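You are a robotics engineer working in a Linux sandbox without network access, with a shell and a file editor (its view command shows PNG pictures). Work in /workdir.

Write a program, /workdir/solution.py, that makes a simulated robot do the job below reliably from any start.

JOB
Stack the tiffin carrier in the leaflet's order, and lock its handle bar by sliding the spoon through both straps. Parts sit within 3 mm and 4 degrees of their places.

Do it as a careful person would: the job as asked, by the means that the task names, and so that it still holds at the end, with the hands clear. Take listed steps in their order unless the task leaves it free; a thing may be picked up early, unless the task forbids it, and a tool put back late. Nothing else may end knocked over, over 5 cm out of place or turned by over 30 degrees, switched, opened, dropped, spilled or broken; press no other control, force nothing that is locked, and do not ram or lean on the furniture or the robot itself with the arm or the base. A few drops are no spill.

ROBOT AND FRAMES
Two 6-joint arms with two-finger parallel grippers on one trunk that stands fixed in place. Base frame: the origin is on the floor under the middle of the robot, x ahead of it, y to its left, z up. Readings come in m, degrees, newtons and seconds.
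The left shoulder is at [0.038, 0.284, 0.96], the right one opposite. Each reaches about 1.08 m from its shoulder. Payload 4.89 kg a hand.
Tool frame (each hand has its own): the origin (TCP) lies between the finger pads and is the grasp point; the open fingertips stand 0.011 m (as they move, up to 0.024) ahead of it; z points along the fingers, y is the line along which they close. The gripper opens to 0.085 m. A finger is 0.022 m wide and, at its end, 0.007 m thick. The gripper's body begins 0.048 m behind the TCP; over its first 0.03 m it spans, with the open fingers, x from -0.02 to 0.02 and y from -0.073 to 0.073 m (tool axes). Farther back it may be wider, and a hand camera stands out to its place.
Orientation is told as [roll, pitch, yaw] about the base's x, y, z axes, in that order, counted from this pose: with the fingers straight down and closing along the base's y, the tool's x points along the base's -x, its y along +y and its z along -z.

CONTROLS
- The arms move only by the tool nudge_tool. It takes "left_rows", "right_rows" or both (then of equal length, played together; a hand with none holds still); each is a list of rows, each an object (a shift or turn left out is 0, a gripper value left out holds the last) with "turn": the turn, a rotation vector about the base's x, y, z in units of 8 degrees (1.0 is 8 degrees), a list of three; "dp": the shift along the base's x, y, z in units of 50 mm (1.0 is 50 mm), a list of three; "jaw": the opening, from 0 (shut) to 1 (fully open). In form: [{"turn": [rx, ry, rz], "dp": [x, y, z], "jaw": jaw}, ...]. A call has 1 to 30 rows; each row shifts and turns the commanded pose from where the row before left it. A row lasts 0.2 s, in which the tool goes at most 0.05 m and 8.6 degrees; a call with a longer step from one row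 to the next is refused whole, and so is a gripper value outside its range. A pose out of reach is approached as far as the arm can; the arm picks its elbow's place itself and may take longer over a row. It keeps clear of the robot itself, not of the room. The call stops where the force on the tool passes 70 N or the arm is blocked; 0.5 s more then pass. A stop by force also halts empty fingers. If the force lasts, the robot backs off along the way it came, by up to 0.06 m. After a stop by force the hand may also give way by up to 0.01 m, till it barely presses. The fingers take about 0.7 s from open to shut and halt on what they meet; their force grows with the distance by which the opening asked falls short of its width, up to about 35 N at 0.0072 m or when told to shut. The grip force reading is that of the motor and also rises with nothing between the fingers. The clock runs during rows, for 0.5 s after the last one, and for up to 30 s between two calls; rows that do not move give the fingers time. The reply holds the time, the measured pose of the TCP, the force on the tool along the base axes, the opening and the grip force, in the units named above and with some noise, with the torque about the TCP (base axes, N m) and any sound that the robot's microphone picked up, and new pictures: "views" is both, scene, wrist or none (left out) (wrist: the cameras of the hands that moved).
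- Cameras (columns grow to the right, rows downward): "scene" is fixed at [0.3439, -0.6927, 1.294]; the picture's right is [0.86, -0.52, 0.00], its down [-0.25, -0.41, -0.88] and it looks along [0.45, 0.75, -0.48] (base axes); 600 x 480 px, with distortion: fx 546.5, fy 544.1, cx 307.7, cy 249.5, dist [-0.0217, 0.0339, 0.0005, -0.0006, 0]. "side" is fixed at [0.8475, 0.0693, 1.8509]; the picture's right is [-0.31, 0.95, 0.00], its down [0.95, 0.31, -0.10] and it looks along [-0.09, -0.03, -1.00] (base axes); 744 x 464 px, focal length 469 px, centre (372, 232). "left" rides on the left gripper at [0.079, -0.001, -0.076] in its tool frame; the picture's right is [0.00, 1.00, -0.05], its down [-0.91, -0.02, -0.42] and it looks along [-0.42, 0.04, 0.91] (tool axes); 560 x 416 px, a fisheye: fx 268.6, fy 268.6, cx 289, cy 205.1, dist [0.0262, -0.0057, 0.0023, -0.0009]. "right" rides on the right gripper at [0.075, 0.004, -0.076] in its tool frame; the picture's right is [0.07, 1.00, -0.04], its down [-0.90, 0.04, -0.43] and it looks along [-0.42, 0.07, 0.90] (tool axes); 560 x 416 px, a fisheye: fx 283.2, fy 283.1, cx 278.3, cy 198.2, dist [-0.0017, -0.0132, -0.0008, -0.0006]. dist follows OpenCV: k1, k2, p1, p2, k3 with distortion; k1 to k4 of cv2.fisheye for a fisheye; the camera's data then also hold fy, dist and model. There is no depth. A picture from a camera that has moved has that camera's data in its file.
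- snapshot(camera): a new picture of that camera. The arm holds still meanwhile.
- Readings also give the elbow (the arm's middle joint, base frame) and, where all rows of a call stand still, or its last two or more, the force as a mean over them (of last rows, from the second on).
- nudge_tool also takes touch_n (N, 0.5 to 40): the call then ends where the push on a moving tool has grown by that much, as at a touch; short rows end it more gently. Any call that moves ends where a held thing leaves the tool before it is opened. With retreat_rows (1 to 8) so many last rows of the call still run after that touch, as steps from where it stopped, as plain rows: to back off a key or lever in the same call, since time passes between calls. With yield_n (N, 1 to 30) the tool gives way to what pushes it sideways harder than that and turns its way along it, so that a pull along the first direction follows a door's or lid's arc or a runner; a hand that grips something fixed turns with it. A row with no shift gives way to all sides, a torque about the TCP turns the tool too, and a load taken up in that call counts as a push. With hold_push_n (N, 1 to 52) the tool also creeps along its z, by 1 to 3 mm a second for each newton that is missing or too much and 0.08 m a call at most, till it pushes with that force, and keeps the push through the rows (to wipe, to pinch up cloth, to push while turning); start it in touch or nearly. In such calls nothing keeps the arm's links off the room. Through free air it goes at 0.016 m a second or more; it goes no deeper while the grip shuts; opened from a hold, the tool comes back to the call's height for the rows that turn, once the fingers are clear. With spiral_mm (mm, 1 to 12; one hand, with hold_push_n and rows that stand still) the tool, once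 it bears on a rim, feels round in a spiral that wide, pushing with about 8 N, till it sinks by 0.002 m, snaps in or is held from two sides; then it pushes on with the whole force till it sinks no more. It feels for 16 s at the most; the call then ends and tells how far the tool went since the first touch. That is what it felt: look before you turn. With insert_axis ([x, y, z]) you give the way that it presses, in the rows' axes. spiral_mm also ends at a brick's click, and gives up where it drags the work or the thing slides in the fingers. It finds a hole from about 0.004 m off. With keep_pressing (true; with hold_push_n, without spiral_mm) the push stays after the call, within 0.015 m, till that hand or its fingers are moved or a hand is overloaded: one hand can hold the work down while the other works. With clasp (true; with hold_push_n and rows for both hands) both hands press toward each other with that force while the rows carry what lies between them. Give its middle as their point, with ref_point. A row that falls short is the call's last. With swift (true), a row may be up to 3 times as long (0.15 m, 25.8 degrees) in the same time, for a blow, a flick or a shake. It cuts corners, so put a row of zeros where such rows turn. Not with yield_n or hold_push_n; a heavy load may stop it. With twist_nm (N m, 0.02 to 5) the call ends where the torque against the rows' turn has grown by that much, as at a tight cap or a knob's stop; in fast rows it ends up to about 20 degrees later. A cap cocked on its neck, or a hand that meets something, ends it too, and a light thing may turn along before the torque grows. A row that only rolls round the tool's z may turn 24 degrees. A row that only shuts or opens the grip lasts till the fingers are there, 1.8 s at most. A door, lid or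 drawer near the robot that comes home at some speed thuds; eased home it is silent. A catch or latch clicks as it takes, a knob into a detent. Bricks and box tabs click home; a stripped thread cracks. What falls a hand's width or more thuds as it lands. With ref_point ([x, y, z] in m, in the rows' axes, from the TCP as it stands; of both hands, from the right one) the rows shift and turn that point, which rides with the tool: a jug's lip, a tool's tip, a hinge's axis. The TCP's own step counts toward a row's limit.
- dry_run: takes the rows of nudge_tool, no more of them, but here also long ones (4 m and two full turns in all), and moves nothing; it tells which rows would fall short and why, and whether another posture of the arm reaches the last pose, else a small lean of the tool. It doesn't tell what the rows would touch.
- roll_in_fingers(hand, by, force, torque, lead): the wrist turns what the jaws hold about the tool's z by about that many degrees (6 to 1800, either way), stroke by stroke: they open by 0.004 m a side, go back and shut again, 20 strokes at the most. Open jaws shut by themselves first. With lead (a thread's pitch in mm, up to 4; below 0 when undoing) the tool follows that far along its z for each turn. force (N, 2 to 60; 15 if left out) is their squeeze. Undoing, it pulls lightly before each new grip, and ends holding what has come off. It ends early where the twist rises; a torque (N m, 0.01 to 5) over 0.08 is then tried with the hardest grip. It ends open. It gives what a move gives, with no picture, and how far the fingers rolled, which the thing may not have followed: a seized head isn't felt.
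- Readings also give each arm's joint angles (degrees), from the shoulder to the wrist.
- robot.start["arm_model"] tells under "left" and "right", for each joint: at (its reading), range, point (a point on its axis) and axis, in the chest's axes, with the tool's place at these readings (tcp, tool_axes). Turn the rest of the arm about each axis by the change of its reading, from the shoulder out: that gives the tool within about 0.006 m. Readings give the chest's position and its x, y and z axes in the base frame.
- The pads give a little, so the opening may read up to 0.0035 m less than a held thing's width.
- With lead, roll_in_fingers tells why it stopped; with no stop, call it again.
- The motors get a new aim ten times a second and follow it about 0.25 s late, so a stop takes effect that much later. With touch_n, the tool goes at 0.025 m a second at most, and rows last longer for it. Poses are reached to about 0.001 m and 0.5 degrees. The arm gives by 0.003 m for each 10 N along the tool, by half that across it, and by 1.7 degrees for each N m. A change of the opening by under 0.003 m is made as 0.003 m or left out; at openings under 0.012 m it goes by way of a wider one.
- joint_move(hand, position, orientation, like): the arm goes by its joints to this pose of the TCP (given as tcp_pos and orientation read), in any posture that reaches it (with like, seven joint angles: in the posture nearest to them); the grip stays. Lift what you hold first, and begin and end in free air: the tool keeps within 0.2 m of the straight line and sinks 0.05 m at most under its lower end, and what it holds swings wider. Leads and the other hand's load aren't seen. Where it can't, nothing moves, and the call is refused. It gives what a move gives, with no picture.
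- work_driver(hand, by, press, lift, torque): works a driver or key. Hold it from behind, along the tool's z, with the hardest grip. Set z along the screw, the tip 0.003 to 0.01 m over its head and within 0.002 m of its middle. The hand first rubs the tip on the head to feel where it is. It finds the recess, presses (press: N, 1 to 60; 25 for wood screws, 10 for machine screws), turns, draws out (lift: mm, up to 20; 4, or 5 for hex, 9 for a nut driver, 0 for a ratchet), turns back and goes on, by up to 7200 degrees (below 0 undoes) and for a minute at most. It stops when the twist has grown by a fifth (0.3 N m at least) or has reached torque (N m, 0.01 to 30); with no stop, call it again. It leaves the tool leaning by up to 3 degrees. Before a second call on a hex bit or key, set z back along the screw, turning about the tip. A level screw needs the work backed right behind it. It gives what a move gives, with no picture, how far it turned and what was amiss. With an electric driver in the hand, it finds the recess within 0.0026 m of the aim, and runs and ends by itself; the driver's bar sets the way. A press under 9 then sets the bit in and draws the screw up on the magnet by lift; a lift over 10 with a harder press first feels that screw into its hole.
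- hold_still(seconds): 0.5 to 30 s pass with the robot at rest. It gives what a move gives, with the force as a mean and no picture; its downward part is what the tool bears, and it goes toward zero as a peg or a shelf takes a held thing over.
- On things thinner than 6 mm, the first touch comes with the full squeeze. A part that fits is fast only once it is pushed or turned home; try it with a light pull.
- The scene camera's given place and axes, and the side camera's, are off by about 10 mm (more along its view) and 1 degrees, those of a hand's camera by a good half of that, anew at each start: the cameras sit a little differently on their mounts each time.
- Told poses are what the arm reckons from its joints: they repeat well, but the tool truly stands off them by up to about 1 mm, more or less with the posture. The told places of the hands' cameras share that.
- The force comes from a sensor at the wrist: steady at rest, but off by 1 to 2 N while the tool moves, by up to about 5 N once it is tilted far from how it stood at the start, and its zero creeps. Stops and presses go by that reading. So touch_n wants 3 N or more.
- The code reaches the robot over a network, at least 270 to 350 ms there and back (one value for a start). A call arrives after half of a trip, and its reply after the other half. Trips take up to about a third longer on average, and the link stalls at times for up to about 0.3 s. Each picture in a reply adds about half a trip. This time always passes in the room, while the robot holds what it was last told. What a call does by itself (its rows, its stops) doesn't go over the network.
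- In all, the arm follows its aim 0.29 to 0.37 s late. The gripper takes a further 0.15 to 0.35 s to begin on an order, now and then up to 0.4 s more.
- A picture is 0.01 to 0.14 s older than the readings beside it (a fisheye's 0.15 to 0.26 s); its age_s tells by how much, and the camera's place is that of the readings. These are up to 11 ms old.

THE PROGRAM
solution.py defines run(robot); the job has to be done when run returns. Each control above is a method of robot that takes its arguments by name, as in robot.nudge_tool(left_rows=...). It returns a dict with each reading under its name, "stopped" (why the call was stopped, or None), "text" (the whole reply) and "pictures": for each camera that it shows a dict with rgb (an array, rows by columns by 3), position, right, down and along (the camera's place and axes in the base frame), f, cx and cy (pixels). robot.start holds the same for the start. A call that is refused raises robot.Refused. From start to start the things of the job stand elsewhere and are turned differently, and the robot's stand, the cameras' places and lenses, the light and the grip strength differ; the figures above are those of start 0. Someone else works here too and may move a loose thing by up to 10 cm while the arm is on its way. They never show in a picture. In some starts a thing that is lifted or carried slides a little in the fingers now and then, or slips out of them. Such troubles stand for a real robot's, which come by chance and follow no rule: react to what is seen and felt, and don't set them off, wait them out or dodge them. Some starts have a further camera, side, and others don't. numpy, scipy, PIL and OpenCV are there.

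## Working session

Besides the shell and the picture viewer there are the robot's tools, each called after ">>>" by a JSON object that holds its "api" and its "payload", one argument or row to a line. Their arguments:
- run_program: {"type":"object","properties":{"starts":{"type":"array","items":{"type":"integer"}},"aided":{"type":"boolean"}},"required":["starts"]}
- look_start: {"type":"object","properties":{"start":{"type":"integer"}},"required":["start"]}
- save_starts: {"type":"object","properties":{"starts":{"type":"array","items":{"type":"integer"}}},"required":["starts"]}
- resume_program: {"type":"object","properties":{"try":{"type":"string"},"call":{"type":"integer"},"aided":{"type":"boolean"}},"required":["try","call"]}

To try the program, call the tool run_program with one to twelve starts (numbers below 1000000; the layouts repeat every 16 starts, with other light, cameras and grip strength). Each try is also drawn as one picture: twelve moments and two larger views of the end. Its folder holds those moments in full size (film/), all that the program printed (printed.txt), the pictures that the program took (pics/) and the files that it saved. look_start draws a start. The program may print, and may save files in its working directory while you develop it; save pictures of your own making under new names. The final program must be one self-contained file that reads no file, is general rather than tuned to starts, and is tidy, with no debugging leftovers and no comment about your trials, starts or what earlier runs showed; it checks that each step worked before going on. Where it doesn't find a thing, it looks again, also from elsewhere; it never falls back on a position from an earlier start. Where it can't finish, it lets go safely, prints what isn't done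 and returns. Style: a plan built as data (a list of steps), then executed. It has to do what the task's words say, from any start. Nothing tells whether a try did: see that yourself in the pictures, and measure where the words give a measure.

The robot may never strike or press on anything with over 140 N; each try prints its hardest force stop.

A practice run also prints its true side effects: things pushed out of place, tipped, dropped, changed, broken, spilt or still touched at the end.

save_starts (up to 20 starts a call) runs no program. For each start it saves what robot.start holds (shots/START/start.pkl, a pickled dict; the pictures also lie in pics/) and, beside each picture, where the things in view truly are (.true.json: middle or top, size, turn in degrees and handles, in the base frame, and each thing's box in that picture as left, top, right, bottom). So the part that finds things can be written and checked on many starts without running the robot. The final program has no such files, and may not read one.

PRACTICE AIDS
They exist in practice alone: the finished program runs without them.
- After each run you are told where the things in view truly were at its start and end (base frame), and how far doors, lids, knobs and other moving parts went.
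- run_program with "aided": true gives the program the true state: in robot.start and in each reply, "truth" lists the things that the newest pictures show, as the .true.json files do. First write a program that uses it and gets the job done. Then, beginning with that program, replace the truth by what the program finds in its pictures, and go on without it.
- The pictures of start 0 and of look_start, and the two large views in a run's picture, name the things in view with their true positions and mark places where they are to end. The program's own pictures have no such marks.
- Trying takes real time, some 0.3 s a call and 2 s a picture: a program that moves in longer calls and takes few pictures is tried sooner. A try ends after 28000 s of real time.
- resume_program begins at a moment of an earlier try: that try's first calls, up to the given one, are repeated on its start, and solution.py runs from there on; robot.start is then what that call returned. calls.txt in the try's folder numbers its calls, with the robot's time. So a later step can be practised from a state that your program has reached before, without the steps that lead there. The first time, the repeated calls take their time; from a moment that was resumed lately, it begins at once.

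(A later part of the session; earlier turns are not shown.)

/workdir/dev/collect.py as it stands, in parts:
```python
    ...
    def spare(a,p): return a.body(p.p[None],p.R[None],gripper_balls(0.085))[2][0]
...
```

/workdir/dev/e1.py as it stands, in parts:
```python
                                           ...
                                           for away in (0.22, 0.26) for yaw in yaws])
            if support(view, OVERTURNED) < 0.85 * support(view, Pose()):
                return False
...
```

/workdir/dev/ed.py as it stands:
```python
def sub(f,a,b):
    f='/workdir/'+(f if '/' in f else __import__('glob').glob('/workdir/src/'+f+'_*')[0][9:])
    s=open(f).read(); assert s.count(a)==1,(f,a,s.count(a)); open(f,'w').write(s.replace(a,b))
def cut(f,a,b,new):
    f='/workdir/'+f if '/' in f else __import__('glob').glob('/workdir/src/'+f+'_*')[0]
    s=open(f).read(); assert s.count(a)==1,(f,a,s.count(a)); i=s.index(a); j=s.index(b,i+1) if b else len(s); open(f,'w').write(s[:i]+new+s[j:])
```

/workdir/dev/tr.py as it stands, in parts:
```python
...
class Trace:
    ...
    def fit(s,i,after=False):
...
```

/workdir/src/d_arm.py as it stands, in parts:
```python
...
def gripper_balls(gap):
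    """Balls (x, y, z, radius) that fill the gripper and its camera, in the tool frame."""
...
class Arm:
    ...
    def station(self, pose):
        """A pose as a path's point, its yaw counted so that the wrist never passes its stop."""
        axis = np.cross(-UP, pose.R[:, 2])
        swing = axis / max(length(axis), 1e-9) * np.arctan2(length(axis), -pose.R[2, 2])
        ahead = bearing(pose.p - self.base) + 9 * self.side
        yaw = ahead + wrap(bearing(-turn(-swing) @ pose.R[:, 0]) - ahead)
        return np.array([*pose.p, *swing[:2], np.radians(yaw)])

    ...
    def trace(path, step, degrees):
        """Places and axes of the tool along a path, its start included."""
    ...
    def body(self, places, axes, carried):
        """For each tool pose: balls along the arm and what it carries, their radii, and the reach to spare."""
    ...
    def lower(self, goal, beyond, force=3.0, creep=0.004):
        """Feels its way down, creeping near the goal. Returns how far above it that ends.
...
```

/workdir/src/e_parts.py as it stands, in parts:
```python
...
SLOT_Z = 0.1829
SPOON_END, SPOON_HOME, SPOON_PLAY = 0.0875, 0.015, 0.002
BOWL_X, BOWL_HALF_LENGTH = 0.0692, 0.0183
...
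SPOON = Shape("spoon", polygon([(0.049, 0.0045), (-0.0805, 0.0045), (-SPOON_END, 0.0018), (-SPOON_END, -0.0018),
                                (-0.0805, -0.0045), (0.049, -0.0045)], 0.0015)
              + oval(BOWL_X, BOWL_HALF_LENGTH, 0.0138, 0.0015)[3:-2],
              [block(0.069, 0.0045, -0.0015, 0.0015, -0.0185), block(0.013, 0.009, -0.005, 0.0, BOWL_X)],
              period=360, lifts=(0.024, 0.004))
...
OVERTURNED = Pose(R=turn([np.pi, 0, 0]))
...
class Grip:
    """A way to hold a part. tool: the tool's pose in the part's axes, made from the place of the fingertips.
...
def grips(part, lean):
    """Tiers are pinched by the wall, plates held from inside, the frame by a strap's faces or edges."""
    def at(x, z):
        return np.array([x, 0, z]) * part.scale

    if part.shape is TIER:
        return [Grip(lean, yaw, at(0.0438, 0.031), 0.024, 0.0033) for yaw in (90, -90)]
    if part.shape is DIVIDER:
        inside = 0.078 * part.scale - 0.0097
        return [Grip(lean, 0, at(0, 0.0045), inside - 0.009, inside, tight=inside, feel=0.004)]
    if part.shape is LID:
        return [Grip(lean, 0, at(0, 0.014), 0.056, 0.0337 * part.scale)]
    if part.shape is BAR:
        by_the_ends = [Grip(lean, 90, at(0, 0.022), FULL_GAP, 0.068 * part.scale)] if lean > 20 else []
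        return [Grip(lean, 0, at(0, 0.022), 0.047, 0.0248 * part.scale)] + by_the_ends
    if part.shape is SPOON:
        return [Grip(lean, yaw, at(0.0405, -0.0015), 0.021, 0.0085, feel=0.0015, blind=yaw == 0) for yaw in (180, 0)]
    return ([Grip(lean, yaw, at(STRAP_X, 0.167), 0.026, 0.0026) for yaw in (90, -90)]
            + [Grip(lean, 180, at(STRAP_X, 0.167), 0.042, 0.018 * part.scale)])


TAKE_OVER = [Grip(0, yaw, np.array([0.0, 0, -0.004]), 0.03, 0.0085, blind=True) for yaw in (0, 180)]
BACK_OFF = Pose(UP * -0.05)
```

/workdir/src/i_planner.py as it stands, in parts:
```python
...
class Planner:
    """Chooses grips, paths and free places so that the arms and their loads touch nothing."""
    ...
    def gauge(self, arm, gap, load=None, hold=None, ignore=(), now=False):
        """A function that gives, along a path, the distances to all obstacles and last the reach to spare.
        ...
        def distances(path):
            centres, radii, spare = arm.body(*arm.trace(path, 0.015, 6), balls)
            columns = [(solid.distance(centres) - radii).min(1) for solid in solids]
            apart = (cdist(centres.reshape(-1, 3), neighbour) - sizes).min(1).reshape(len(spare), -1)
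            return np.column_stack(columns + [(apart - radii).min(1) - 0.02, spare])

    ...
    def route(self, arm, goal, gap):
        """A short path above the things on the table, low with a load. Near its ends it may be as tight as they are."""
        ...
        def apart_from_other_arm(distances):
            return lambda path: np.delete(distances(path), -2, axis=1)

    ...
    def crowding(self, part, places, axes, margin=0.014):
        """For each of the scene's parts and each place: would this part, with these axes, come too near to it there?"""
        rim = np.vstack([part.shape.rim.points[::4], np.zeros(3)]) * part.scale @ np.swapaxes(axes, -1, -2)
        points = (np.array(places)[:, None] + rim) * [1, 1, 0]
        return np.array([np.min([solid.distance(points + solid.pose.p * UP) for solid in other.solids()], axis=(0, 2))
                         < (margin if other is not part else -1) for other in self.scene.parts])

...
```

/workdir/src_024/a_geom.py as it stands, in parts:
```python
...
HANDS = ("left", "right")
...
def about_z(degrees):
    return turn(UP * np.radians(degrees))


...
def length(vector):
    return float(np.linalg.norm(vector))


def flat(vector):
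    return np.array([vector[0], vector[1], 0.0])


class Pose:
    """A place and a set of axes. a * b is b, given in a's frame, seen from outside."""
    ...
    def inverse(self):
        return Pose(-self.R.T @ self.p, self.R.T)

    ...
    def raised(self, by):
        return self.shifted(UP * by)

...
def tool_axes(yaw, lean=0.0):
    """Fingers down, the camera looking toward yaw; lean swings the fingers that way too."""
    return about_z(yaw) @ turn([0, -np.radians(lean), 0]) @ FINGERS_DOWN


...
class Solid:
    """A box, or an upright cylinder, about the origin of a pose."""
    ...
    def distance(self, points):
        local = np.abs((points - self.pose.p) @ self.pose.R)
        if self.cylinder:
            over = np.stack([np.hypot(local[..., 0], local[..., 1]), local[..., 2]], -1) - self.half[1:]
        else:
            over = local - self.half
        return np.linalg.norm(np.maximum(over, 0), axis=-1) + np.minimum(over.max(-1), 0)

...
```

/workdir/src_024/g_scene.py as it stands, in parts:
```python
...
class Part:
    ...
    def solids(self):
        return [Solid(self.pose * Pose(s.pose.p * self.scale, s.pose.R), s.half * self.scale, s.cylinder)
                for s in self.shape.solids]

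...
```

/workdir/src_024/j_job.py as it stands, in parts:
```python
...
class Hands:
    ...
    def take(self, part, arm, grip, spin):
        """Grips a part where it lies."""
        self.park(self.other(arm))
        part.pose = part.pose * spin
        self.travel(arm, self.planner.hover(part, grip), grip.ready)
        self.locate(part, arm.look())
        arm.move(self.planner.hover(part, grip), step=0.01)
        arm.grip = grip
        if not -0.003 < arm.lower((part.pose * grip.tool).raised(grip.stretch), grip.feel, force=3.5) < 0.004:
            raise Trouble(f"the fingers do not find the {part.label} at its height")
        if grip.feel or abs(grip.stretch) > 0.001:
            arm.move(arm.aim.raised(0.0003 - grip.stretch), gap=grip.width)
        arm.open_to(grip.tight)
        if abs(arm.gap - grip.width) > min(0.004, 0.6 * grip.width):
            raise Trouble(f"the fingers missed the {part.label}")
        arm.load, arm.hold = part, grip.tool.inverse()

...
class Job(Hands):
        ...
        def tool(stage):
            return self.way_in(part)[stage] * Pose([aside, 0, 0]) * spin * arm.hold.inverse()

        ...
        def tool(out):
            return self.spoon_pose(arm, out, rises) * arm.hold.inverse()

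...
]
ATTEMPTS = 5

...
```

View /workdir/dev/m1.png

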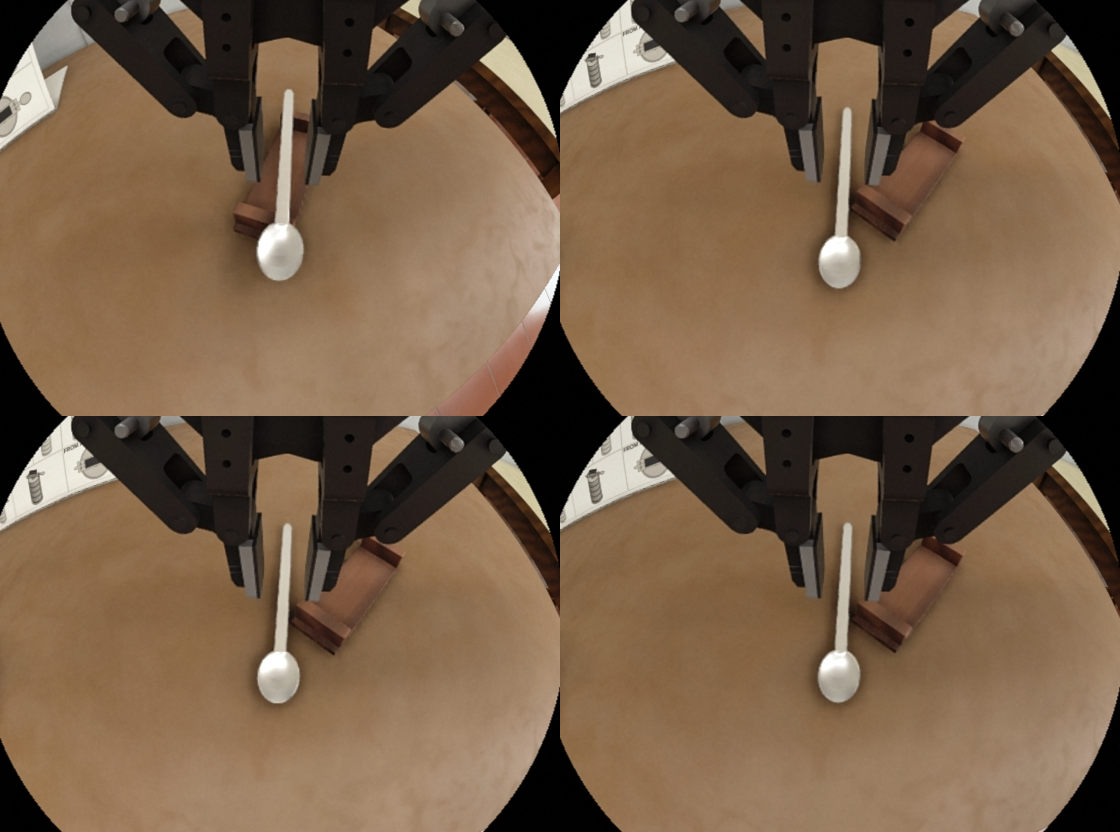

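```bash
cd /workdir; cat src/i_planner.py
```

```text
# ---------------------------------------------------------------- finding ways

class Planner:
    """Chooses grips, paths and free places so that the arms and their loads touch nothing."""

    MARGIN = 0.015

    def __init__(self, arms, scene, leaflet):
        self.arms, self.scene, self.leaflet = arms, scene, leaflet.solid()
        self.low_things = Solid(Pose([0.95, 0, scene.table]), [0.5, 1.0, TIER.height * scene.scale])
        self.spoon_rest = scene.all(SPOON)[0].pose.p
        self.ground = cv2.convexHull(np.float32([part.pose.p[:2] for part in scene.parts]))
        self.random = np.random.default_rng(0)

    def inland(self, place):
        """How far a place lies inside the area where the parts were found, which is surely table."""
        return cv2.pointPolygonTest(self.ground, (float(place[0]), float(place[1])), True)

    def gauge(self, arm, gap, load=None, hold=None, ignore=(), now=False):
        """A function that gives, along a path, the distances to all obstacles and last the reach to spare.

        now: for travel at this moment, with the other arm where it is and not where it rests.
        """
        balls = gripper_balls(gap)
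        if load:
            skin = np.vstack([solid.skin() for solid in Part(load.shape, hold, load.scale).solids()])
            balls = np.vstack([balls, np.column_stack([skin, np.zeros(len(skin))])])
        solids = [solid for part in self.scene.parts if part is not load and part not in ignore
                  for solid in part.solids()]
        solids += [self.leaflet, self.low_things] if now else [self.leaflet]
        other = self.arms[self.arms.index(arm) - 1]
        stand = other.aim if now else other.rest
        (neighbour,), sizes, _ = other.body(stand.p[None], stand.R[None], gripper_balls(other.gap))

        def distances(path):
            centres, radii, spare = arm.body(*arm.trace(path, 0.015, 6), balls)
            columns = [(solid.distance(centres) - radii).min(1) for solid in solids]
            apart = (cdist(centres.reshape(-1, 3), neighbour) - sizes).min(1).reshape(len(spare), -1)
            return np.column_stack(columns + [(apart - radii).min(1) - 0.02, spare])

        return distances

    def route(self, arm, goal, gap):
        """A short path above the things on the table, low with a load. Near its ends it may be as tight as they are."""
        distances = self.gauge(arm, gap, arm.load, arm.hold, now=True)
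        ends = np.array(arm.through(arm.aim, goal))
        at_ends = np.array([distances([end])[0] for end in ends]) - 0.0015
        wanted = np.append(np.full(at_ends.shape[1] - 1, self.MARGIN), 0.0)

        def free(*path):
            away = cdist(arm.trace(path, 0.015, 6)[0][:, :2], ends[:, :2])
            return (distances(path) >= np.minimum(wanted, (at_ends + 0.15 * away[..., None]).min(1))).all()

        def over_table(node):
            return not arm.load or self.inland(Pose(*(x[0] for x in arm.trace([node], 1, 1)))(arm.hold.p)) > -0.02

        if (not arm.load or np.ptp(ends[:, 2]) < 0.02) and free(*ends):
            return list(ends)
        above = [end + [0, 0, rise, 0, 0, 0] for end in ends for rise in (0.03, 0.06, 0.1, 0.15, 0.2)]
        spots = [*np.linspace(*ends[:, :2], 12), *itertools.product(*ends[:, :2].T)]
        steps = [[*spot, z, *ends[1, 3:]] for spot in spots for z in ends[:, 2]]
        for count, may_leave_table in ((250, False), (400, True)):
            share = np.clip(self.random.uniform(-0.5, 1.5, (count, 6)), 0, 1)
            spread = self.random.uniform([-0.15, -0.2, 0, 0, 0, 0], [0.08, 0.2, 0.2, 0, 0, 0], (count, 6))
            spread[::2, 2] = 0
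            nodes = np.vstack([above, steps, ends[0] + share * (ends[1] - ends[0]) + spread])
            nodes = np.array([*ends, *(node for node in nodes if (may_leave_table or over_table(node)) and free(node))])
            scaled = nodes * [1, 1, 1, 0.2, 0.2, 0.1]
            height = np.add.outer(nodes[:, 2], nodes[:, 2]) / 2 - nodes[:, 2].min()
            cost = cdist(scaled, scaled) * (1 + 30 * height * bool(arm.load)) + 0.05
            for _ in range(4 * count):
                onward = csgraph.dijkstra(cost, indices=1, return_predecessors=True)[1]
                path = [0]
                while path[-1] not in (1, -9999):
                    path.append(onward[path[-1]])
                if path[-1] != 1:
                    break
                blocked = [(a, b) for a, b in zip(path, path[1:]) if not free(nodes[a], nodes[b])]
                if not blocked:
                    return list(nodes[np.repeat(path, 2)[1:-1]])
                for a, b in blocked:
                    cost[a, b] = cost[b, a] = 0
        raise Trouble(f"the {arm.hand} arm has no free way")

    @staticmethod
    def ease(arm, distances, poses):
        """A score for a run of tool poses: room, reach and a relaxed wrist. Below 0 it can't be done."""
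        path = arm.through(*poses)
        least = distances(path).min(0)
        if least.min() < 0.0005:
            return -1.0
        twist = abs(np.degrees(path[-1][5]) - bearing(poses[-1].p - arm.base))
        return 1 + 10 * min(least[:-1].min(), 0.03) + 5 * min(least[-1], 0.02) - (twist / 360) ** 2

    def best_spin(self, arm, distances, shape, tool, way):
        """Of the turns that leave a shape unchanged, the one with which a tool follows its way best: (ease, turn)."""
        spins = [Pose(R=about_z(yaw)) for yaw in range(0, 360, shape.period or 15)]
        return max(((self.ease(arm, distances, [pose * spin * tool for pose in way]), spin) for spin in spins),
                   key=lambda option: option[0])

    def choose(self, part, ways, ignore=(), blind=False):
        """The arm, the grip and the turns for taking a part and for leading it along ways[arm], or None."""
        options = []
        for lean in (0, 8, 16, 24, 34):
            for arm, grip in itertools.product(ways, (grip for grip in grips(part, lean) if blind or not grip.blind)):
                distances = self.gauge(arm, max(grip.ready, grip.width), ignore=[part, *ignore])
                rise = self.hover(part, grip).p[2] - (part.pose * grip.tool).p[2]
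                way_down = [part.pose.raised(rise), part.pose]
                take, taking = self.best_spin(arm, distances, part.shape, grip.tool, way_down)
                if take > 0:
                    put, putting = self.best_spin(arm, distances, part.shape, grip.tool, ways[arm])
                    if put > 0:
                        options.append((take + put - 0.015 * lean + 0.3 * arm.side * part.pose.p[1],
                                        (arm, grip, taking, putting)))
        return max(options, key=lambda option: option[0], default=(0, None))[1]

    def meeting(self, giver, taker):
        """Where the spoon can pass to a hand that comes at its underside: the giver's pose and the taker's grip."""
        def apart_from_other_arm(distances):
            return lambda path: np.delete(distances(path), -2, axis=1)

        giving = apart_from_other_arm(self.gauge(giver, giver.grip.ready, giver.load, giver.hold, now=True))
        taking = apart_from_other_arm(self.gauge(taker, TAKE_OVER[0].ready, ignore=[giver.load], now=True))
        for height in (0.16, 0.22, 0.28, 0.34):
            places = box_points(np.arange(0.64, 0.78, 0.04), np.arange(-0.32, 0.33, 0.08), [self.scene.table + height])
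            options = []
            for place, yaw, roll in itertools.product(places, (50, 65, 115, 130), range(0, 360, 90)):
                pose = Pose(place, tool_axes(-yaw * giver.side, 90) @ about_z(roll))
                give = self.ease(giver, giving, [giver.rest, pose * BACK_OFF, pose])
                for grip in TAKE_OVER if give > 0 else ():
                    tool = pose * giver.hold * OVERTURNED * grip.tool
                    take = self.ease(taker, taking, [taker.rest, tool * BACK_OFF, tool])
                    if take > 0:
                        options.append((give + take + 3 * min(self.inland(place), 0.08), (pose, grip)))
            if options:
                return max(options, key=lambda option: option[0])[1]
        raise Trouble("the hands have no room to meet")

    def hover(self, part, grip):
        """The tool's pose above a part, clear of it and of its neighbours."""
        tool = part.pose * grip.tool
        clear = max(part.pose.p[2] + part.shape.height * part.scale, self.scene.table + TIER.height * part.scale)
        return tool.at_height(clear + 0.022 + tip_reach(grip.ready))

    def crowding(self, part, places, axes, margin=0.014):
        """For each of the scene's parts and each place: would this part, with these axes, come too near to it there?"""
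        rim = np.vstack([part.shape.rim.points[::4], np.zeros(3)]) * part.scale @ np.swapaxes(axes, -1, -2)
        points = (np.array(places)[:, None] + rim) * [1, 1, 0]
        return np.array([np.min([solid.distance(points + solid.pose.p * UP) for solid in other.solids()], axis=(0, 2))
                         < (margin if other is not part else -1) for other in self.scene.parts])

    def lane_is_free(self, part, goal):
        change = np.outer(np.linspace(0, 1, 16)[1:], part.pose.change_to(goal))
        axes = Rotation.from_rotvec(change[:, 3:]).as_matrix() @ part.pose.R
        return not self.crowding(part, part.pose.p + change[:, :3], axes, 0.005).any()

    def places(self, arms, height):
        """Places on the table, away from the spoon's rest, over which these arms can stand upright at that height."""
        grid = box_points(np.arange(0.6, 1.0, 0.01), np.arange(-0.6, 0.6, 0.01), [self.scene.table])
        for arm in arms:
            axes = np.broadcast_to(tool_axes(-45 * arm.side), (len(grid), 3, 3))
            grid = grid[arm.body(grid + UP * height, axes, np.zeros((0, 4)))[2] > 0.012]
        return grid[[self.inland(place) > 0 and length(place - self.spoon_rest) > 0.14 for place in grid]]
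```

```bash
cd /workdir; awk '$0 ~ /./' runs/028_start270/calls.txt | sed -n '255,285p' | cut -c1-260; cat src/g_scene.py | sed -n '1,217p'
```

```text
255 564.5 s nudge_tool
256 565.8 s nudge_tool
257 572.7 s nudge_tool
258 574.5 s nudge_tool
259 576.4 s nudge_tool
260 579.9 s nudge_tool
261 580.2 s snapshot
262 583.8 s nudge_tool
263 587.6 s nudge_tool
264 587.9 s snapshot
265 592.5 s nudge_tool
266 592.8 s snapshot
267 594.3 s nudge_tool
268 598.4 s nudge_tool
269 600.2 s nudge_tool
270 601.7 s nudge_tool
271 603.6 s nudge_tool
272 608.1 s nudge_tool
273 608.4 s snapshot
274 612.9 s nudge_tool
275 613.2 s snapshot
276 617.4 s nudge_tool
277 636.9 s nudge_tool
278 640.0 s nudge_tool
279 644.8 s nudge_tool
280 647.9 s nudge_tool
281 649.6 s nudge_tool
282 651.4 s nudge_tool
283 653.7 s nudge_tool
284 661.0 s nudge_tool
285 662.7 s nudge_tool


# ---------------------------------------------------------------- what is known of the scene

WORK_AREA = ((0.83, 0.0), (0.3, 0.72))


class Part:
    def __init__(self, shape, pose, scale):
        self.shape, self.pose, self.scale = shape, pose, scale
        self.label = shape.name
        self.tint = np.zeros(2)

    def solids(self):
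        return [Solid(self.pose * Pose(s.pose.p * self.scale, s.pose.R), s.half * self.scale, s.cylinder)
                for s in self.shape.solids]

    def edges(self, view):
        """The edges to look for in a view, in the part's own axes."""
        outline, eye = self.shape.rim, self.pose.inverse()(view.eye.p) / self.scale
        if self.shape is FRAME:
            outline += strap_edges(eye)
        if self.shape is BAR and abs(eye[1]) < 0.03 < abs(eye[0]):
            outline += bar_edges(eye)
        return outline.placed(Pose(), self.scale)

    def unlike(self, other):
        return length(self.pose.p - other.pose.p) + 3 * length(self.tint - other.tint)

    def shown(self, view, farthest=0.55, flattest=0.6):
        """The share of the rim that a view shows, if it is near and steep enough."""
        way = view.eye.p - self.pose.p
        if length(way) > farthest or way[2] < flattest * length(way):
            return 0.0
        return view.shows(view.project(self.pose(self.shape.rim.points * self.scale))).mean()


def of_shape(parts, shape):
    return [part for part in parts if part.shape is shape]


def tint(log):
    """Hue and saturation of a colour, as a point in the unit disc."""
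    point = np.array([log[0] - log[1], (log[0] + log[1]) / 2 - log[2]])
    return point / np.hypot(length(point), 0.45)


def sight_rings(view, z):
    """(pixel, rough place) of the round rims that stand out in one view."""
    chart = Chart((WORK_AREA[0][0], view.eye.p[1]), (WORK_AREA[1][0], 0.42), cell=0.002)
    radii = np.arange(0.042, 0.057, 0.0012)
    eye = view.eye.p
    rings = chart.peaks(chart.edges([view], z), [circle(radius, 0) for radius in radii], 0.88)
    return [(view.project(place + UP * z), eye + (place + UP * z - eye) * DIVIDER.radius / radii[k])
            for _, place, k in rings]


class Scene:
    """The table's height, the parts on it and the cameras' true mounts, as measured so far."""

    def __init__(self, cameras):
        self.cameras = cameras
        self.table, self.scale = None, 1.0
        self.parts = []

    def calibrate_roughly(self, views, z=0.765):
        """Adjusts the mounts until all views agree on the rims' middles. Returns those rims as parts."""
        sights = [(view, pixel, view.eye.inverse()(place)) for view in views for pixel, place in sight_rings(view, z)]
        spread = np.array([0.006] * 3 + [0.015] * 3)

        def mounts(x):
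            return {camera: camera.told_mount.nudged(x[6 * k:6 * k + 6] * spread)
                    for k, camera in enumerate(self.cameras)}

        def misses(x):
            mount, places = mounts(x), middles + 0.02 * x[12:].reshape(-1, 3)
            return np.concatenate([x] + [sights[k][0].project(place, mount[sights[k][0].camera]) - sights[k][1]
                                         for place, group in zip(places, groups) for k in group])

        for reach in (0.06, 0.03):
            rough = np.array([view.eye(local) for view, _, local in sights]).reshape(-1, 3)
            groups = clusters(rough[:, :2], reach)
            if len(groups) < 5:
                raise Trouble("too few round parts are in view")
            middles = np.array([np.median(rough[group], axis=0) for group in groups])
            x = optimize.least_squares(misses, np.zeros(12 + middles.size), loss="soft_l1", max_nfev=15).x
            for camera, mount in mounts(x).items():
                camera.mount = mount
        places = middles + 0.02 * x[12:].reshape(-1, 3)
        shapes = [TIER if place[2] > places[:, 2].max() - 0.017 else DIVIDER for place in places]
        feet = places - np.outer([shape.rim_z for shape in shapes], UP)
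        self.table = float(np.median(feet[:, 2]))
        self.scale = float(np.median([length(place - sights[k][0].eye.p) / length(sights[k][2])
                                      for place, group in zip(places, groups) for k in group]))
        return [Part(shape, Pose(foot), self.scale) for shape, foot in zip(shapes, feet)
                if abs(foot[2] - self.table) < 0.004]

    def calibrate(self, views, parts):
        """Adjusts the mounts, the table's height, the scale and the round parts' places to the rims' edges."""
        pairs = [(view, self.cameras.index(view.camera), k) for view in views
                 for k, part in enumerate(parts) if part.shown(view) > 0.6]
        sizes = [(2, 6), (2, 2), (2, 3), (2,), (len(parts), 2)]
        spread = ([0.005] * 3 + [0.012] * 3) * 2 + [0.4] * 4 + [0.0007] * 6 + [0.01, 0.03] + [0.005] * 2 * len(parts)

        def unpack(x):
            pieces = np.split(x, np.cumsum([np.prod(size) for size in sizes]))
            return [piece.reshape(size) for piece, size in zip(pieces, sizes)]

        def scene(x):
            changes, swells, offsets, (rise, growth), shifts = unpack(x)
            mounts = [camera.mount.nudged(change) for camera, change in zip(self.cameras, changes)]
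            feet = [np.append(part.pose.p[:2] + shift, self.table + rise) for part, shift in zip(parts, shifts)]
            return [(view, parts[k].shape.rim.placed(Pose(feet[k] + offsets[c]), self.scale + growth), mounts[c],
                     swells[c, int(parts[k].shape is TIER)] + view.camera.swell[int(parts[k].shape is TIER)])
                    for view, c, k in pairs]

        fit = Fit(scene, spread, reach=4)
        if fit.support < 0.5:
            raise Trouble("the cameras' pictures do not agree")
        changes, swells, _, (rise, growth), shifts = unpack(fit.x)
        for camera, change, swell in zip(self.cameras, changes, swells):
            camera.mount, camera.swell = camera.mount.nudged(change), camera.swell + swell
        self.table, self.scale = self.table + rise, self.scale + growth
        for part, shift in zip(parts, shifts):
            part.pose, part.scale = Pose([*(part.pose.p[:2] + shift), self.table], part.pose.R), self.scale

    def hidden(self, eye, points):
        return np.any([np.zeros(len(points), bool)] + [solid.hides(eye, points) for part in self.parts
                                                       for solid in part.solids()], axis=0)

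    def likeness(self, part, views):
        """What speaks for or against a part, apart from its rim. Also notes its colour or its straps' turn."""
        views = [view for view in views if part.shown(view) > 0.4]

        def marked(marks):
            return agreement(views, [marks.placed(part.pose, part.scale)] * len(views))

        def straps(yaw):
            part.pose = Pose(part.pose.p, about_z(yaw))
            return agreement(views, [part.edges(view).placed(part.pose) for view in views])

        if not views:
            return -1.0
        if part.shape is FRAME:
            return straps(max(range(0, 180, 2), key=straps)) - 0.5
        if part.shape is TIER:
            food = part.pose(np.vstack([circle(radius, 0.027).points for radius in (0.006, 0.013, 0.02)]))
            colours = [sample(view.log, view.project(food)[None])[0, view.shows(view.project(food))] for view in views]
            part.tint = tint(np.median(np.vstack(colours + [np.zeros(3)]), axis=0))
            return 0.05
        rival = {LID: DIVIDER, DIVIDER: LID}.get(part.shape)
        if rival:
            return 0.5 * (marked(part.shape.marks) - marked(rival.marks)) - 0.25
        return 0.0 if part.shape.marks is None else marked(part.shape.marks) - 0.4

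    def candidates(self, shape, views, lifts=None):
        """(score, part) wherever the views seem to show this shape on the table, or at these heights above it."""
        chart = Chart(*WORK_AREA, sided=shape is not TIER)
        yaws = np.arange(0, shape.period, 3) if shape in (BAR, SPOON) else [0]
        rim = shape.rim.placed(Pose(), self.scale).widened(0.0008)
        rims = [rim.placed(Pose(R=about_z(yaw))) for yaw in yaws]
        found = []
        for lift in lifts or shape.lifts:
            edges = chart.edges(views, self.table + lift + shape.rim_z * self.scale)
            for score, place, k in chart.peaks(edges, rims, 0.45)[:NEEDED[shape] + 8]:
                part = Part(shape, Pose(place + UP * (self.table + lift), about_z(yaws[k])), self.scale)
                found.append((score + self.likeness(part, views), part))
        return sorted([item for item in found if item[0] > 0.66], key=lambda item: -item[0])

    def take_stock(self, views, kept=()):
        """Finds all parts anew, but for those that are kept. Parts known before get their new poses."""
        found = list(kept)
        pool = [item for shape in NEEDED for item in self.candidates(shape, views)]
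        for _, part in sorted(pool, key=lambda item: -item[0]):
            free = all(length(flat(part.pose.p - other.pose.p)) > 0.05 for other in found)
            if free and len(of_shape(found, part.shape)) < NEEDED[part.shape]:
                found.append(part)
        missing = [shape.name for shape in NEEDED if len(of_shape(found, shape)) < NEEDED[shape]]
        if missing:
            raise Trouble("not found: " + ", ".join(missing))
        self.parts = self.parts or found
        for shape in NEEDED:
            old, new = (of_shape([part for part in parts if part not in kept], shape) for parts in (self.parts, found))
            paired = min(itertools.permutations(new), key=lambda row: sum(map(Part.unlike, old, row)))
            for part, again in zip(old, paired):
                part.pose = again.pose

    def all(self, shape):
        return of_shape(self.parts, shape)

    def match(self, parts, views, spread, pivot=None, tries=10):
        """Fits one common motion of the parts to the views. Returns it, and how well the edges then fit.

        spread: how far off they may be, in mm along and in degrees about the pivot's axes.
        """
        pivot = pivot or Pose(parts[0].pose(UP * parts[0].shape.rim_z))
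        spread = np.append(np.divide(spread[:3], 1000), np.radians(spread[3:]))
        outlines = [(view, part.edges(view).placed(part.pose), view.camera.swell[int(part.shape is TIER)])
                    for view in views for part in parts]
        outlines = [(view, outline[~self.hidden(view.eye.p, outline.points)], swell)
                    for view, outline, swell in outlines]
        outlines = [item for item in outlines if len(item[1].points)]
        if not outlines:
            return Pose(), 0.0

        def motion(x):
            return pivot * Pose().nudged(x) * pivot.inverse()

        def scene(x):
            moved = motion(x)
            return [(view, outline.placed(moved), None, swell) for view, outline, swell in outlines]

        starts = np.random.default_rng(0).normal(size=(tries, 6)) * spread * np.linspace(0, 1.5, tries)[:, None]
        fits = [Fit(scene, spread, 5.0, start) for start in starts]
        seen = max(20, *(fit.seen for fit in fits))
        fit = max(fits, key=lambda fit: fit.found / seen - 0.01 * np.sum((fit.x / np.maximum(spread, 1e-9)) ** 2))
        return motion(fit.x), fit.support
```

```bash
cd /workdir/dev; cat > t45.py <<'E'
from tr import *
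T=Trace('028_start270'); P,V,f=T.fit(69); S=T.S; sp=P[0]
A=[T.A[h] for h in HANDS]; L=type('L',(),dict(solid=lambda s:Solid(Pose([3,0,0]),[.1,.1,.1])))()
pl=Planner(A,S,L); pl.inland=lambda p:0.1
l,r=A; l.aim=l.rest; r.aim=V[0].tool; r.load=sp; r.hold=r.aim.inverse()*sp.pose; r.reading=dict(r.reading,right_finger_gap=0.0085)
for roll in range(0,360,90):
    pose=Pose([.72,.32,.9562],tool_axes(65,90)@about_z(roll))
    if pose.R[0,0]>0.8: break
print(pose.R, r.station(r.aim), r.station(pose))
def show(arm,path,gap):
    balls=gripper_balls(gap); n=len(balls)
    if arm.load:
        skin=np.vstack([s.skin() for s in Part(SPOON,arm.hold,sp.scale).solids()]); balls=np.vstack([balls,np.c_[skin,0*skin[:,0]]])
    pp,ax=arm.trace(path,0.025,6); c,rad,spare=arm.body(pp,ax,balls)
    for k in range(len(pp)):
        d=np.array([np.min([s.distance(c[k:k+1])[0]-rad for s in p.solids()],0) for p in S.parts if p is not sp])
        i,j=np.unravel_index(d.argmin(),d.shape)
        print(k,pp[k],ax[k][:,2],'%.3f'%d.min(),S.parts[i].label,j,c[k,j],'%.3f'%spare[k])
path=pl.route(r,pose,0.0085); print(np.array(path)); show(r,path,0.0085)
r.load=None; r.aim=pose*BACK_OFF; l.aim=pose*r.hold*OVERTURNED*TAKE_OVER[0].tool; sp.pose=pose*r.hold
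path=pl.route(r,r.rest,0.085); print(np.array(path)); show(r,path,0.085)
E
python t45.py
```

```text
[[ 0.906  0.     0.423]
 [-0.423 -0.     0.906]
 [ 0.    -1.    -0.   ]] [ 0.768 -0.151  0.942 -0.001 -0.003  1.591] [ 0.72   0.32   0.956  1.424 -0.664  2.705]
[[ 0.768 -0.151  0.942 -0.001 -0.003  1.591]
 [ 0.754 -0.188  0.942 -0.001 -0.003  1.865]
 [ 0.754 -0.188  0.942 -0.001 -0.003  1.865]
 [ 0.584  0.186  0.942  1.314 -0.425  2.705]
 [ 0.584  0.186  0.942  1.314 -0.425  2.705]
 [ 0.72   0.32   0.956  1.424 -0.664  2.705]]
0 [ 0.768 -0.151  0.942] [ 0.003 -0.001 -1.   ] 0.023 handle bar 58 [ 0.77  -0.022  0.918] 0.122
1 [ 0.763 -0.163  0.942] [ 0.003 -0.001 -1.   ] 0.035 handle bar 58 [ 0.753 -0.035  0.918] 0.130
2 [ 0.759 -0.176  0.942] [ 0.003 -0.001 -1.   ] 0.050 handle bar 58 [ 0.737 -0.049  0.918] 0.139
3 [ 0.754 -0.188  0.942] [ 0.003 -0.001 -1.   ] 0.068 handle bar 58 [ 0.721 -0.064  0.918] 0.146
4 [ 0.754 -0.188  0.942] [ 0.003 -0.001 -1.   ] 0.068 handle bar 58 [ 0.721 -0.064  0.918] 0.146
5 [ 0.747 -0.171  0.942] [ 0.022  0.059 -0.998] 0.060 handle bar 58 [ 0.709 -0.047  0.925] 0.158
6 [ 0.739 -0.154  0.942] [ 0.041  0.119 -0.992] 0.060 handle bar 58 [ 0.697 -0.031  0.931] 0.170
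7 [ 0.731 -0.137  0.942] [ 0.06   0.178 -0.982] 0.065 handle bar 62 [ 0.693 -0.033  0.934] 0.181
8 [ 0.724 -0.12   0.942] [ 0.079  0.236 -0.969] 0.069 handle bar 66 [ 0.69  -0.034  0.936] 0.193
9 [ 0.716 -0.103  0.942] [ 0.097  0.293 -0.951] 0.070 handle bar 70 [ 0.689 -0.035  0.935] 0.205
10 [ 0.708 -0.086  0.942] [ 0.115  0.349 -0.93 ] 0.069 handle bar 74 [ 0.689 -0.035  0.933] 0.217
11 [ 0.7   -0.069  0.942] [ 0.133  0.404 -0.905] 0.061 handle bar 32 [ 0.706 -0.052  0.929] 0.229
12 [ 0.693 -0.052  0.942] [ 0.15   0.458 -0.876] 0.054 handle bar 38 [ 0.706 -0.043  0.927] 0.240
13 [ 0.685 -0.035  0.942] [ 0.166  0.509 -0.845] 0.049 handle bar 94 [ 0.714 -0.037  0.914] 0.251
14 [ 0.677 -0.018  0.942] [ 0.182  0.558 -0.809] 0.040 handle bar 98 [ 0.716 -0.026  0.911] 0.261
15 [ 0.669 -0.001  0.942] [ 0.197  0.606 -0.771] 0.037 handle bar 98 [ 0.71  -0.006  0.912] 0.271
16 [0.662 0.016 0.942] [ 0.212  0.651 -0.729] 0.033 lid 98 [0.703 0.013 0.914] 0.279
17 [0.654 0.033 0.942] [ 0.225  0.693 -0.685] 0.030 lid 98 [0.697 0.033 0.915] 0.286
18 [0.646 0.05  0.942] [ 0.238  0.732 -0.638] 0.033 lid 98 [0.69  0.052 0.918] 0.292
19 [0.638 0.067 0.942] [ 0.25   0.769 -0.588] 0.040 lid 98 [0.684 0.072 0.92 ] 0.295
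20 [0.631 0.084 0.942] [ 0.26   0.803 -0.537] 0.051 lid 98 [0.677 0.091 0.922] 0.296
21 [0.623 0.101 0.942] [ 0.27   0.833 -0.483] 0.061 handle bar 28 [ 0.673 -0.015  0.964] 0.295
22 [0.615 0.118 0.942] [ 0.279  0.86  -0.427] 0.061 handle bar 28 [0.667 0.002 0.961] 0.291
23 [0.608 0.135 0.942] [ 0.286  0.884 -0.369] 0.060 lid 28 [0.66  0.019 0.958] 0.285
24 [0.6   0.152 0.942] [ 0.293  0.905 -0.31 ] 0.059 lid 28 [0.653 0.036 0.955] 0.276
25 [0.592 0.169 0.942] [ 0.298  0.921 -0.25 ] 0.061 lid 28 [0.646 0.053 0.952] 0.265
26 [0.584 0.186 0.942] [ 0.302  0.934 -0.189] 0.066 lid 28 [0.638 0.07  0.95 ] 0.252
27 [0.584 0.186 0.942] [ 0.302  0.934 -0.189] 0.066 lid 28 [0.638 0.07  0.95 ] 0.252
28 [0.601 0.203 0.944] [ 0.319  0.933 -0.167] 0.057 lid 28 [0.654 0.086 0.951] 0.227
29 [0.618 0.22  0.946] [ 0.336  0.931 -0.144] 0.050 lid 28 [0.669 0.102 0.952] 0.201
30 [0.635 0.237 0.948] [ 0.352  0.928 -0.121] 0.043 handle bar 28 [0.684 0.117 0.953] 0.176
31 [0.652 0.253 0.949] [ 0.368  0.925 -0.098] 0.033 handle bar 28 [0.699 0.133 0.953] 0.150
32 [0.669 0.27  0.951] [ 0.383  0.921 -0.074] 0.030 handle bar 28 [0.714 0.149 0.954] 0.125
33 [0.686 0.287 0.953] [ 0.397  0.917 -0.05 ] 0.035 handle bar 28 [0.729 0.165 0.955] 0.099
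34 [0.703 0.303 0.954] [ 0.41   0.912 -0.025] 0.032 divider plate 13 [ 0.663 -0.017  0.861] 0.073
35 [0.72  0.32  0.956] [ 0.423  0.906 -0.   ] 0.007 divider plate 13 [0.68  0.004 0.856] 0.047
[[ 0.699  0.275  0.956  1.424 -0.664  2.705]
 [ 0.699  0.275  0.986  1.424 -0.664  2.705]
 [ 0.699  0.275  0.986  1.424 -0.664  2.705]
 [ 0.48  -0.36   1.08   0.    -0.    -0.   ]]
0 [0.699 0.275 0.956] [0.423 0.906 0.   ] 0.023 frame 28 [0.739 0.152 0.956] 0.093
1 [0.699 0.275 0.971] [0.423 0.906 0.   ] 0.032 frame 28 [0.739 0.152 0.971] 0.095
2 [0.699 0.275 0.986] [0.423 0.906 0.   ] 0.042 frame 28 [0.739 0.152 0.986] 0.097
3 [0.699 0.275 0.986] [0.423 0.906 0.   ] 0.042 frame 28 [0.739 0.152 0.986] 0.097
4 [0.694 0.259 0.988] [ 0.422  0.906 -0.038] 0.033 handle bar 28 [0.733 0.137 0.986] 0.117
5 [0.688 0.244 0.991] [ 0.421  0.904 -0.077] 0.026 handle bar 28 [0.727 0.121 0.986] 0.136
6 [0.683 0.228 0.993] [ 0.42   0.9   -0.115] 0.023 handle bar 28 [0.721 0.105 0.987] 0.156
7 [0.678 0.213 0.995] [ 0.418  0.896 -0.153] 0.026 handle bar 28 [0.714 0.089 0.987] 0.174
8 [0.672 0.197 0.998] [ 0.415  0.89  -0.19 ] 0.032 handle bar 28 [0.706 0.074 0.988] 0.192
9 [0.667 0.182 1.   ] [ 0.412  0.882 -0.228] 0.038 handle bar 28 [0.698 0.058 0.988] 0.209
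10 [0.662 0.166 1.002] [ 0.408  0.874 -0.265] 0.046 handle bar 28 [0.69  0.041 0.989] 0.226
11 [0.656 0.151 1.005] [ 0.403  0.864 -0.302] 0.054 handle bar 28 [0.682 0.025 0.991] 0.242
12 [0.651 0.135 1.007] [ 0.398  0.853 -0.338] 0.064 handle bar 28 [0.673 0.009 0.992] 0.257
13 [0.645 0.12  1.009] [ 0.392  0.841 -0.374] 0.077 handle bar 28 [ 0.663 -0.007  0.994] 0.271
14 [0.64  0.104 1.011] [ 0.386  0.827 -0.409] 0.092 handle bar 28 [ 0.653 -0.023  0.997] 0.285
15 [0.635 0.089 1.014] [ 0.379  0.812 -0.444] 0.108 handle bar 28 [ 0.643 -0.039  0.999] 0.297
16 [0.629 0.073 1.016] [ 0.371  0.796 -0.478] 0.112 handle bar 38 [0.673 0.073 1.036] 0.308
17 [0.624 0.058 1.018] [ 0.363  0.779 -0.511] 0.114 handle bar 38 [0.668 0.057 1.035] 0.318
18 [0.619 0.042 1.021] [ 0.355  0.761 -0.544] 0.117 handle bar 38 [0.664 0.04  1.034] 0.327
19 [0.613 0.027 1.023] [ 0.346  0.741 -0.575] 0.120 handle bar 38 [0.659 0.023 1.034] 0.335
20 [0.608 0.012 1.025] [ 0.336  0.721 -0.606] 0.125 handle bar 38 [0.654 0.006 1.033] 0.342
21 [ 0.603 -0.004  1.027] [ 0.326  0.699 -0.636] 0.132 handle bar 38 [ 0.649 -0.012  1.032] 0.347
22 [ 0.597 -0.019  1.03 ] [ 0.316  0.677 -0.665] 0.142 handle bar 38 [ 0.644 -0.029  1.032] 0.352
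23 [ 0.592 -0.035  1.032] [ 0.305  0.653 -0.693] 0.153 handle bar 38 [ 0.638 -0.047  1.032] 0.355
24 [ 0.587 -0.05   1.034] [ 0.293  0.628 -0.721] 0.165 handle bar 32 [ 0.634 -0.056  1.04 ] 0.358
25 [ 0.581 -0.066  1.037] [ 0.281  0.603 -0.747] 0.177 handle bar 32 [ 0.628 -0.073  1.039] 0.360
26 [ 0.576 -0.081  1.039] [ 0.269  0.577 -0.771] 0.191 handle bar 32 [ 0.622 -0.091  1.039] 0.361
27 [ 0.571 -0.097  1.041] [ 0.256  0.549 -0.795] 0.204 handle bar 32 [ 0.616 -0.109  1.039] 0.361
28 [ 0.565 -0.112  1.043] [ 0.243  0.521 -0.818] 0.218 handle bar 32 [ 0.61  -0.127  1.039] 0.361
29 [ 0.56  -0.128  1.046] [ 0.23   0.493 -0.839] 0.232 handle bar 32 [ 0.604 -0.145  1.04 ] 0.360
30 [ 0.555 -0.143  1.048] [ 0.216  0.463 -0.86 ] 0.248 handle bar 32 [ 0.597 -0.163  1.04 ] 0.359
31 [ 0.549 -0.159  1.05 ] [ 0.202  0.433 -0.879] 0.264 handle bar 32 [ 0.59  -0.181  1.041] 0.357
32 [ 0.544 -0.174  1.053] [ 0.188  0.402 -0.896] 0.281 handle bar 32 [ 0.583 -0.199  1.042] 0.355
33 [ 0.539 -0.19   1.055] [ 0.173  0.371 -0.913] 0.298 handle bar 32 [ 0.576 -0.217  1.044] 0.353
34 [ 0.533 -0.205  1.057] [ 0.158  0.339 -0.928] 0.316 handle bar 32 [ 0.568 -0.235  1.045] 0.351
35 [ 0.528 -0.221  1.059] [ 0.143  0.306 -0.941] 0.327 handle bar 44 [ 0.507 -0.178  1.063] 0.349
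36 [ 0.523 -0.236  1.062] [ 0.128  0.273 -0.953] 0.337 handle bar 44 [ 0.505 -0.193  1.065] 0.347
37 [ 0.517 -0.252  1.064] [ 0.112  0.24  -0.964] 0.348 handle bar 44 [ 0.502 -0.207  1.067] 0.344
38 [ 0.512 -0.267  1.066] [ 0.096  0.207 -0.974] 0.359 handle bar 44 [ 0.5   -0.221  1.068] 0.342
39 [ 0.507 -0.283  1.069] [ 0.08   0.173 -0.982] 0.370 handle bar 44 [ 0.498 -0.236  1.069] 0.340
40 [ 0.501 -0.298  1.071] [ 0.065  0.138 -0.988] 0.381 handle bar 44 [ 0.495 -0.251  1.07 ] 0.338
41 [ 0.496 -0.314  1.073] [ 0.048  0.104 -0.993] 0.393 handle bar 44 [ 0.493 -0.266  1.071] 0.337
42 [ 0.491 -0.329  1.075] [ 0.032  0.069 -0.997] 0.405 handle bar 44 [ 0.491 -0.282  1.072] 0.335
43 [ 0.485 -0.345  1.078] [ 0.016  0.035 -0.999] 0.418 handle bar 44 [ 0.488 -0.298  1.073] 0.334
44 [ 0.48 -0.36  1.08] [ 0.  0. -1.] 0.430 handle bar 47 [ 0.486 -0.3    1.116] 0.333
```

```bash
cd /workdir/dev; grep -n "do not find" -B6 ../runs/028_start271/log.txt | head -12 | cut -c1-150; cat > e2.py <<'E'
from ed import *
sub('j','< 0.85 * support','< 0.9 * support')
sub('j','ATTEMPTS = 5','ATTEMPTS = 6')
sub('i','''        def apart_from_other_arm(distances):
            return lambda path: np.delete(distances(path), -2, axis=1)

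        giving = apart_from_other_arm(self.gauge(giver, giver.grip.ready, giver.load, giver.hold, now=True))
        taking = apart_from_other_arm(self.gauge(taker, TAKE_OVER[0].ready, ignore=[giver.load], now=True))
''','''        def well_clear_of_things(distances):
            return lambda path: np.delete(distances(path), -2, axis=1) - 2 * self.MARGIN

        giving = well_clear_of_things(self.gauge(giver, giver.grip.ready, giver.load, giver.hold, now=True))
        taking = well_clear_of_things(self.gauge(taker, TAKE_OVER[0].ready, ignore=[giver.load], now=True))
''')
sub('i','''        wanted = np.append(np.full(at_ends.shape[1] - 1, self.MARGIN), 0.0)
''','''        level = max(arm.aim.R[2, 2], goal.R[2, 2]) > -0.3
        wanted = np.append(np.full(at_ends.shape[1] - 1, self.MARGIN * (2 if level else 1)), 0.0)
''')
sub('e','np.array([0.0, 0, -0.004])','np.array([0.0, 0, -0.007])')
sub('e','''        return [Grip(lean, yaw, at(0.0405, -0.0015), 0.021, 0.0085, feel=0.0015, blind=yaw == 0) for yaw in (180, 0)]
''','''        return [Grip(lean, yaw, at(x, -0.0015), 0.021, 0.0085, feel=0.0015, blind=(x, yaw) != (SPOON_NECK, 180))
                for x in (SPOON_NECK, 0.0, -0.035, -0.065) for yaw in (180, 0)]
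''')
sub('e','SPOON_END, SPOON_HOME, SPOON_PLAY = 0.0875, 0.015, 0.002','SPOON_END, SPOON_NECK, SPOON_HOME, SPOON_PLAY = 0.0875, 0.0405, 0.015, 0.002')
sub('g','''class Part:
    def __init__''','''class Part:
    """A thing on the table. snags: places where something beside it kept the fingers from going down."""

    def __init__''')
sub('g','''        self.tint = np.zeros(2)
''','''        self.tint, self.snags = np.zeros(2), []
''')
sub('i','''        options = []
        for lean in (0, 8, 16, 24, 34):
            for arm, grip in itertools.product(ways, (grip for grip in grips(part, lean) if blind or not grip.blind)):
''','''        def usable(grip):
            snagged = any(length(flat(part.pose(grip.tool.p) - snag)) < 0.02 for snag in part.snags)
            return (blind or not grip.blind) and not snagged

        options = []
        for lean in (0, 8, 16, 24, 34):
            for arm, grip in itertools.product(ways, filter(usable, grips(part, lean))):
''')
sub('j','''        if not -0.003 < arm.lower((part.pose * grip.tool).raised(grip.stretch), grip.feel, force=3.5) < 0.004:
''','''        height = arm.lower((part.pose * grip.tool).raised(grip.stretch), grip.feel, force=3.5)
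        if part.shape is SPOON and height > 0.002:
            part.snags.append(arm.pose.p)
        if not -0.003 < height < 0.004:
''')
sub('i','''        return not self.crowding(part, part.pose.p + change[:, :3], axes, 0.005).any()
''','''        lane = part.pose.p + change[:, :3]
        past_the_rest = cdist(lane, [self.spoon_rest]).min() > 0.05 + part.shape.radius
        return past_the_rest and not self.crowding(part, lane, axes, 0.005).any()
''')
E
python e2.py; cd ..; grep -h -A2 "locate spoon" runs/02[1-8]*/log.txt | grep lower | sed 's/.*lower//' | awk '{print $4}' | tr -d ']' | sort -n | tr '\n' ' '; python - <<'E'
import pickle
D=pickle.load(open('/workdir/runs/028_start243/trace.pkl','rb'))
for k in (62,77): print([t for t in D['pics'][k][4] if 'spoon' in t['name']])
E
```

```text
27-  180   is_seated True [-0.4 -1.7 -0.9]
28-  180 stack divider plate
29-  180 relocate divider plate 
30-  180 take divider plate left lean8 
31-  189   fit10 locate plate [24] sup 0.96 moved [0.5 0.2 0.0] [0.0 0.0 0.0] err [0.8 -0.4 -0.5] yaw 0.0 tilt 0.0/0
32-  197   lower False [0.0 -0.7 -3.2] F [0.0, -0.2, 2.1]
33:  197   TROUBLE take the fingers do not find the divider plate at its height
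34:  197   TROUBLE relocate the fingers do not find the divider plate at its height
35:  197   TROUBLE stack the fingers do not find the divider plate at its height
-2.3 -2.0 -2.0 -1.9 -1.9 -1.9 -1.7 -1.7 -1.7 -1.7 -1.7 -1.6 -1.6 -1.6 -1.5 -1.5 -1.5 -1.5 -1.5 -1.4 -1.4 -1.4 -1.4 -1.4 -1.4 -1.3 -1.3 -1.3 -1.3 -1.3 -1.2 -1.2 -1.2 -1.2 -1.2 -1.2 -1.2 -1.1 -1.1 -1.1 -1.1 -1.0 -1.0 -1.0 -1.0 -1.0 -1.0 -1.0 -1.0 -0.9 -0.9 -0.9 -0.9 -0.9 -0.9 -0.8 -0.8 -0.8 -0.6 -0.6 -0.6 -0.5 -0.5 -0.4 -0.3 -0.3 -0.2 -0.2 -0.0 0.1 0.1 0.2 0.2 0.2 0.6 0.6 0.7 1.1 1.3 1.6 2.0 3.6 3.6 3.8 3.8 [{'name': 'locking spoon', 'centre': [0.812, -0.333, 0.767], 'size': [0.177, 0.028, 0.007], 'yaw': 150.0, 'tilt': 0, 'foot_top_z': [0.764, 0.77]}, {'name': 'wooden spoon rest', 'centre': [0.815, -0.336, 0.756], 'size': [0.121, 0.041, 0.022], 'yaw': 135.0, 'tilt': 0, 'foot_top_z': [0.745, 0.767]}]
[{'name': 'locking spoon', 'centre': [0.815, -0.277, 0.747], 'size': [0.177, 0.028, 0.007], 'yaw': 171.0, 'tilt': 1, 'foot_top_z': [0.742, 0.752]}, {'name': 'wooden spoon rest', 'centre': [0.815, -0.336, 0.756], 'size': [0.121, 0.041, 0.022], 'yaw': 135.0, 'tilt': 0, 'foot_top_z': [0.745, 0.767]}]
```

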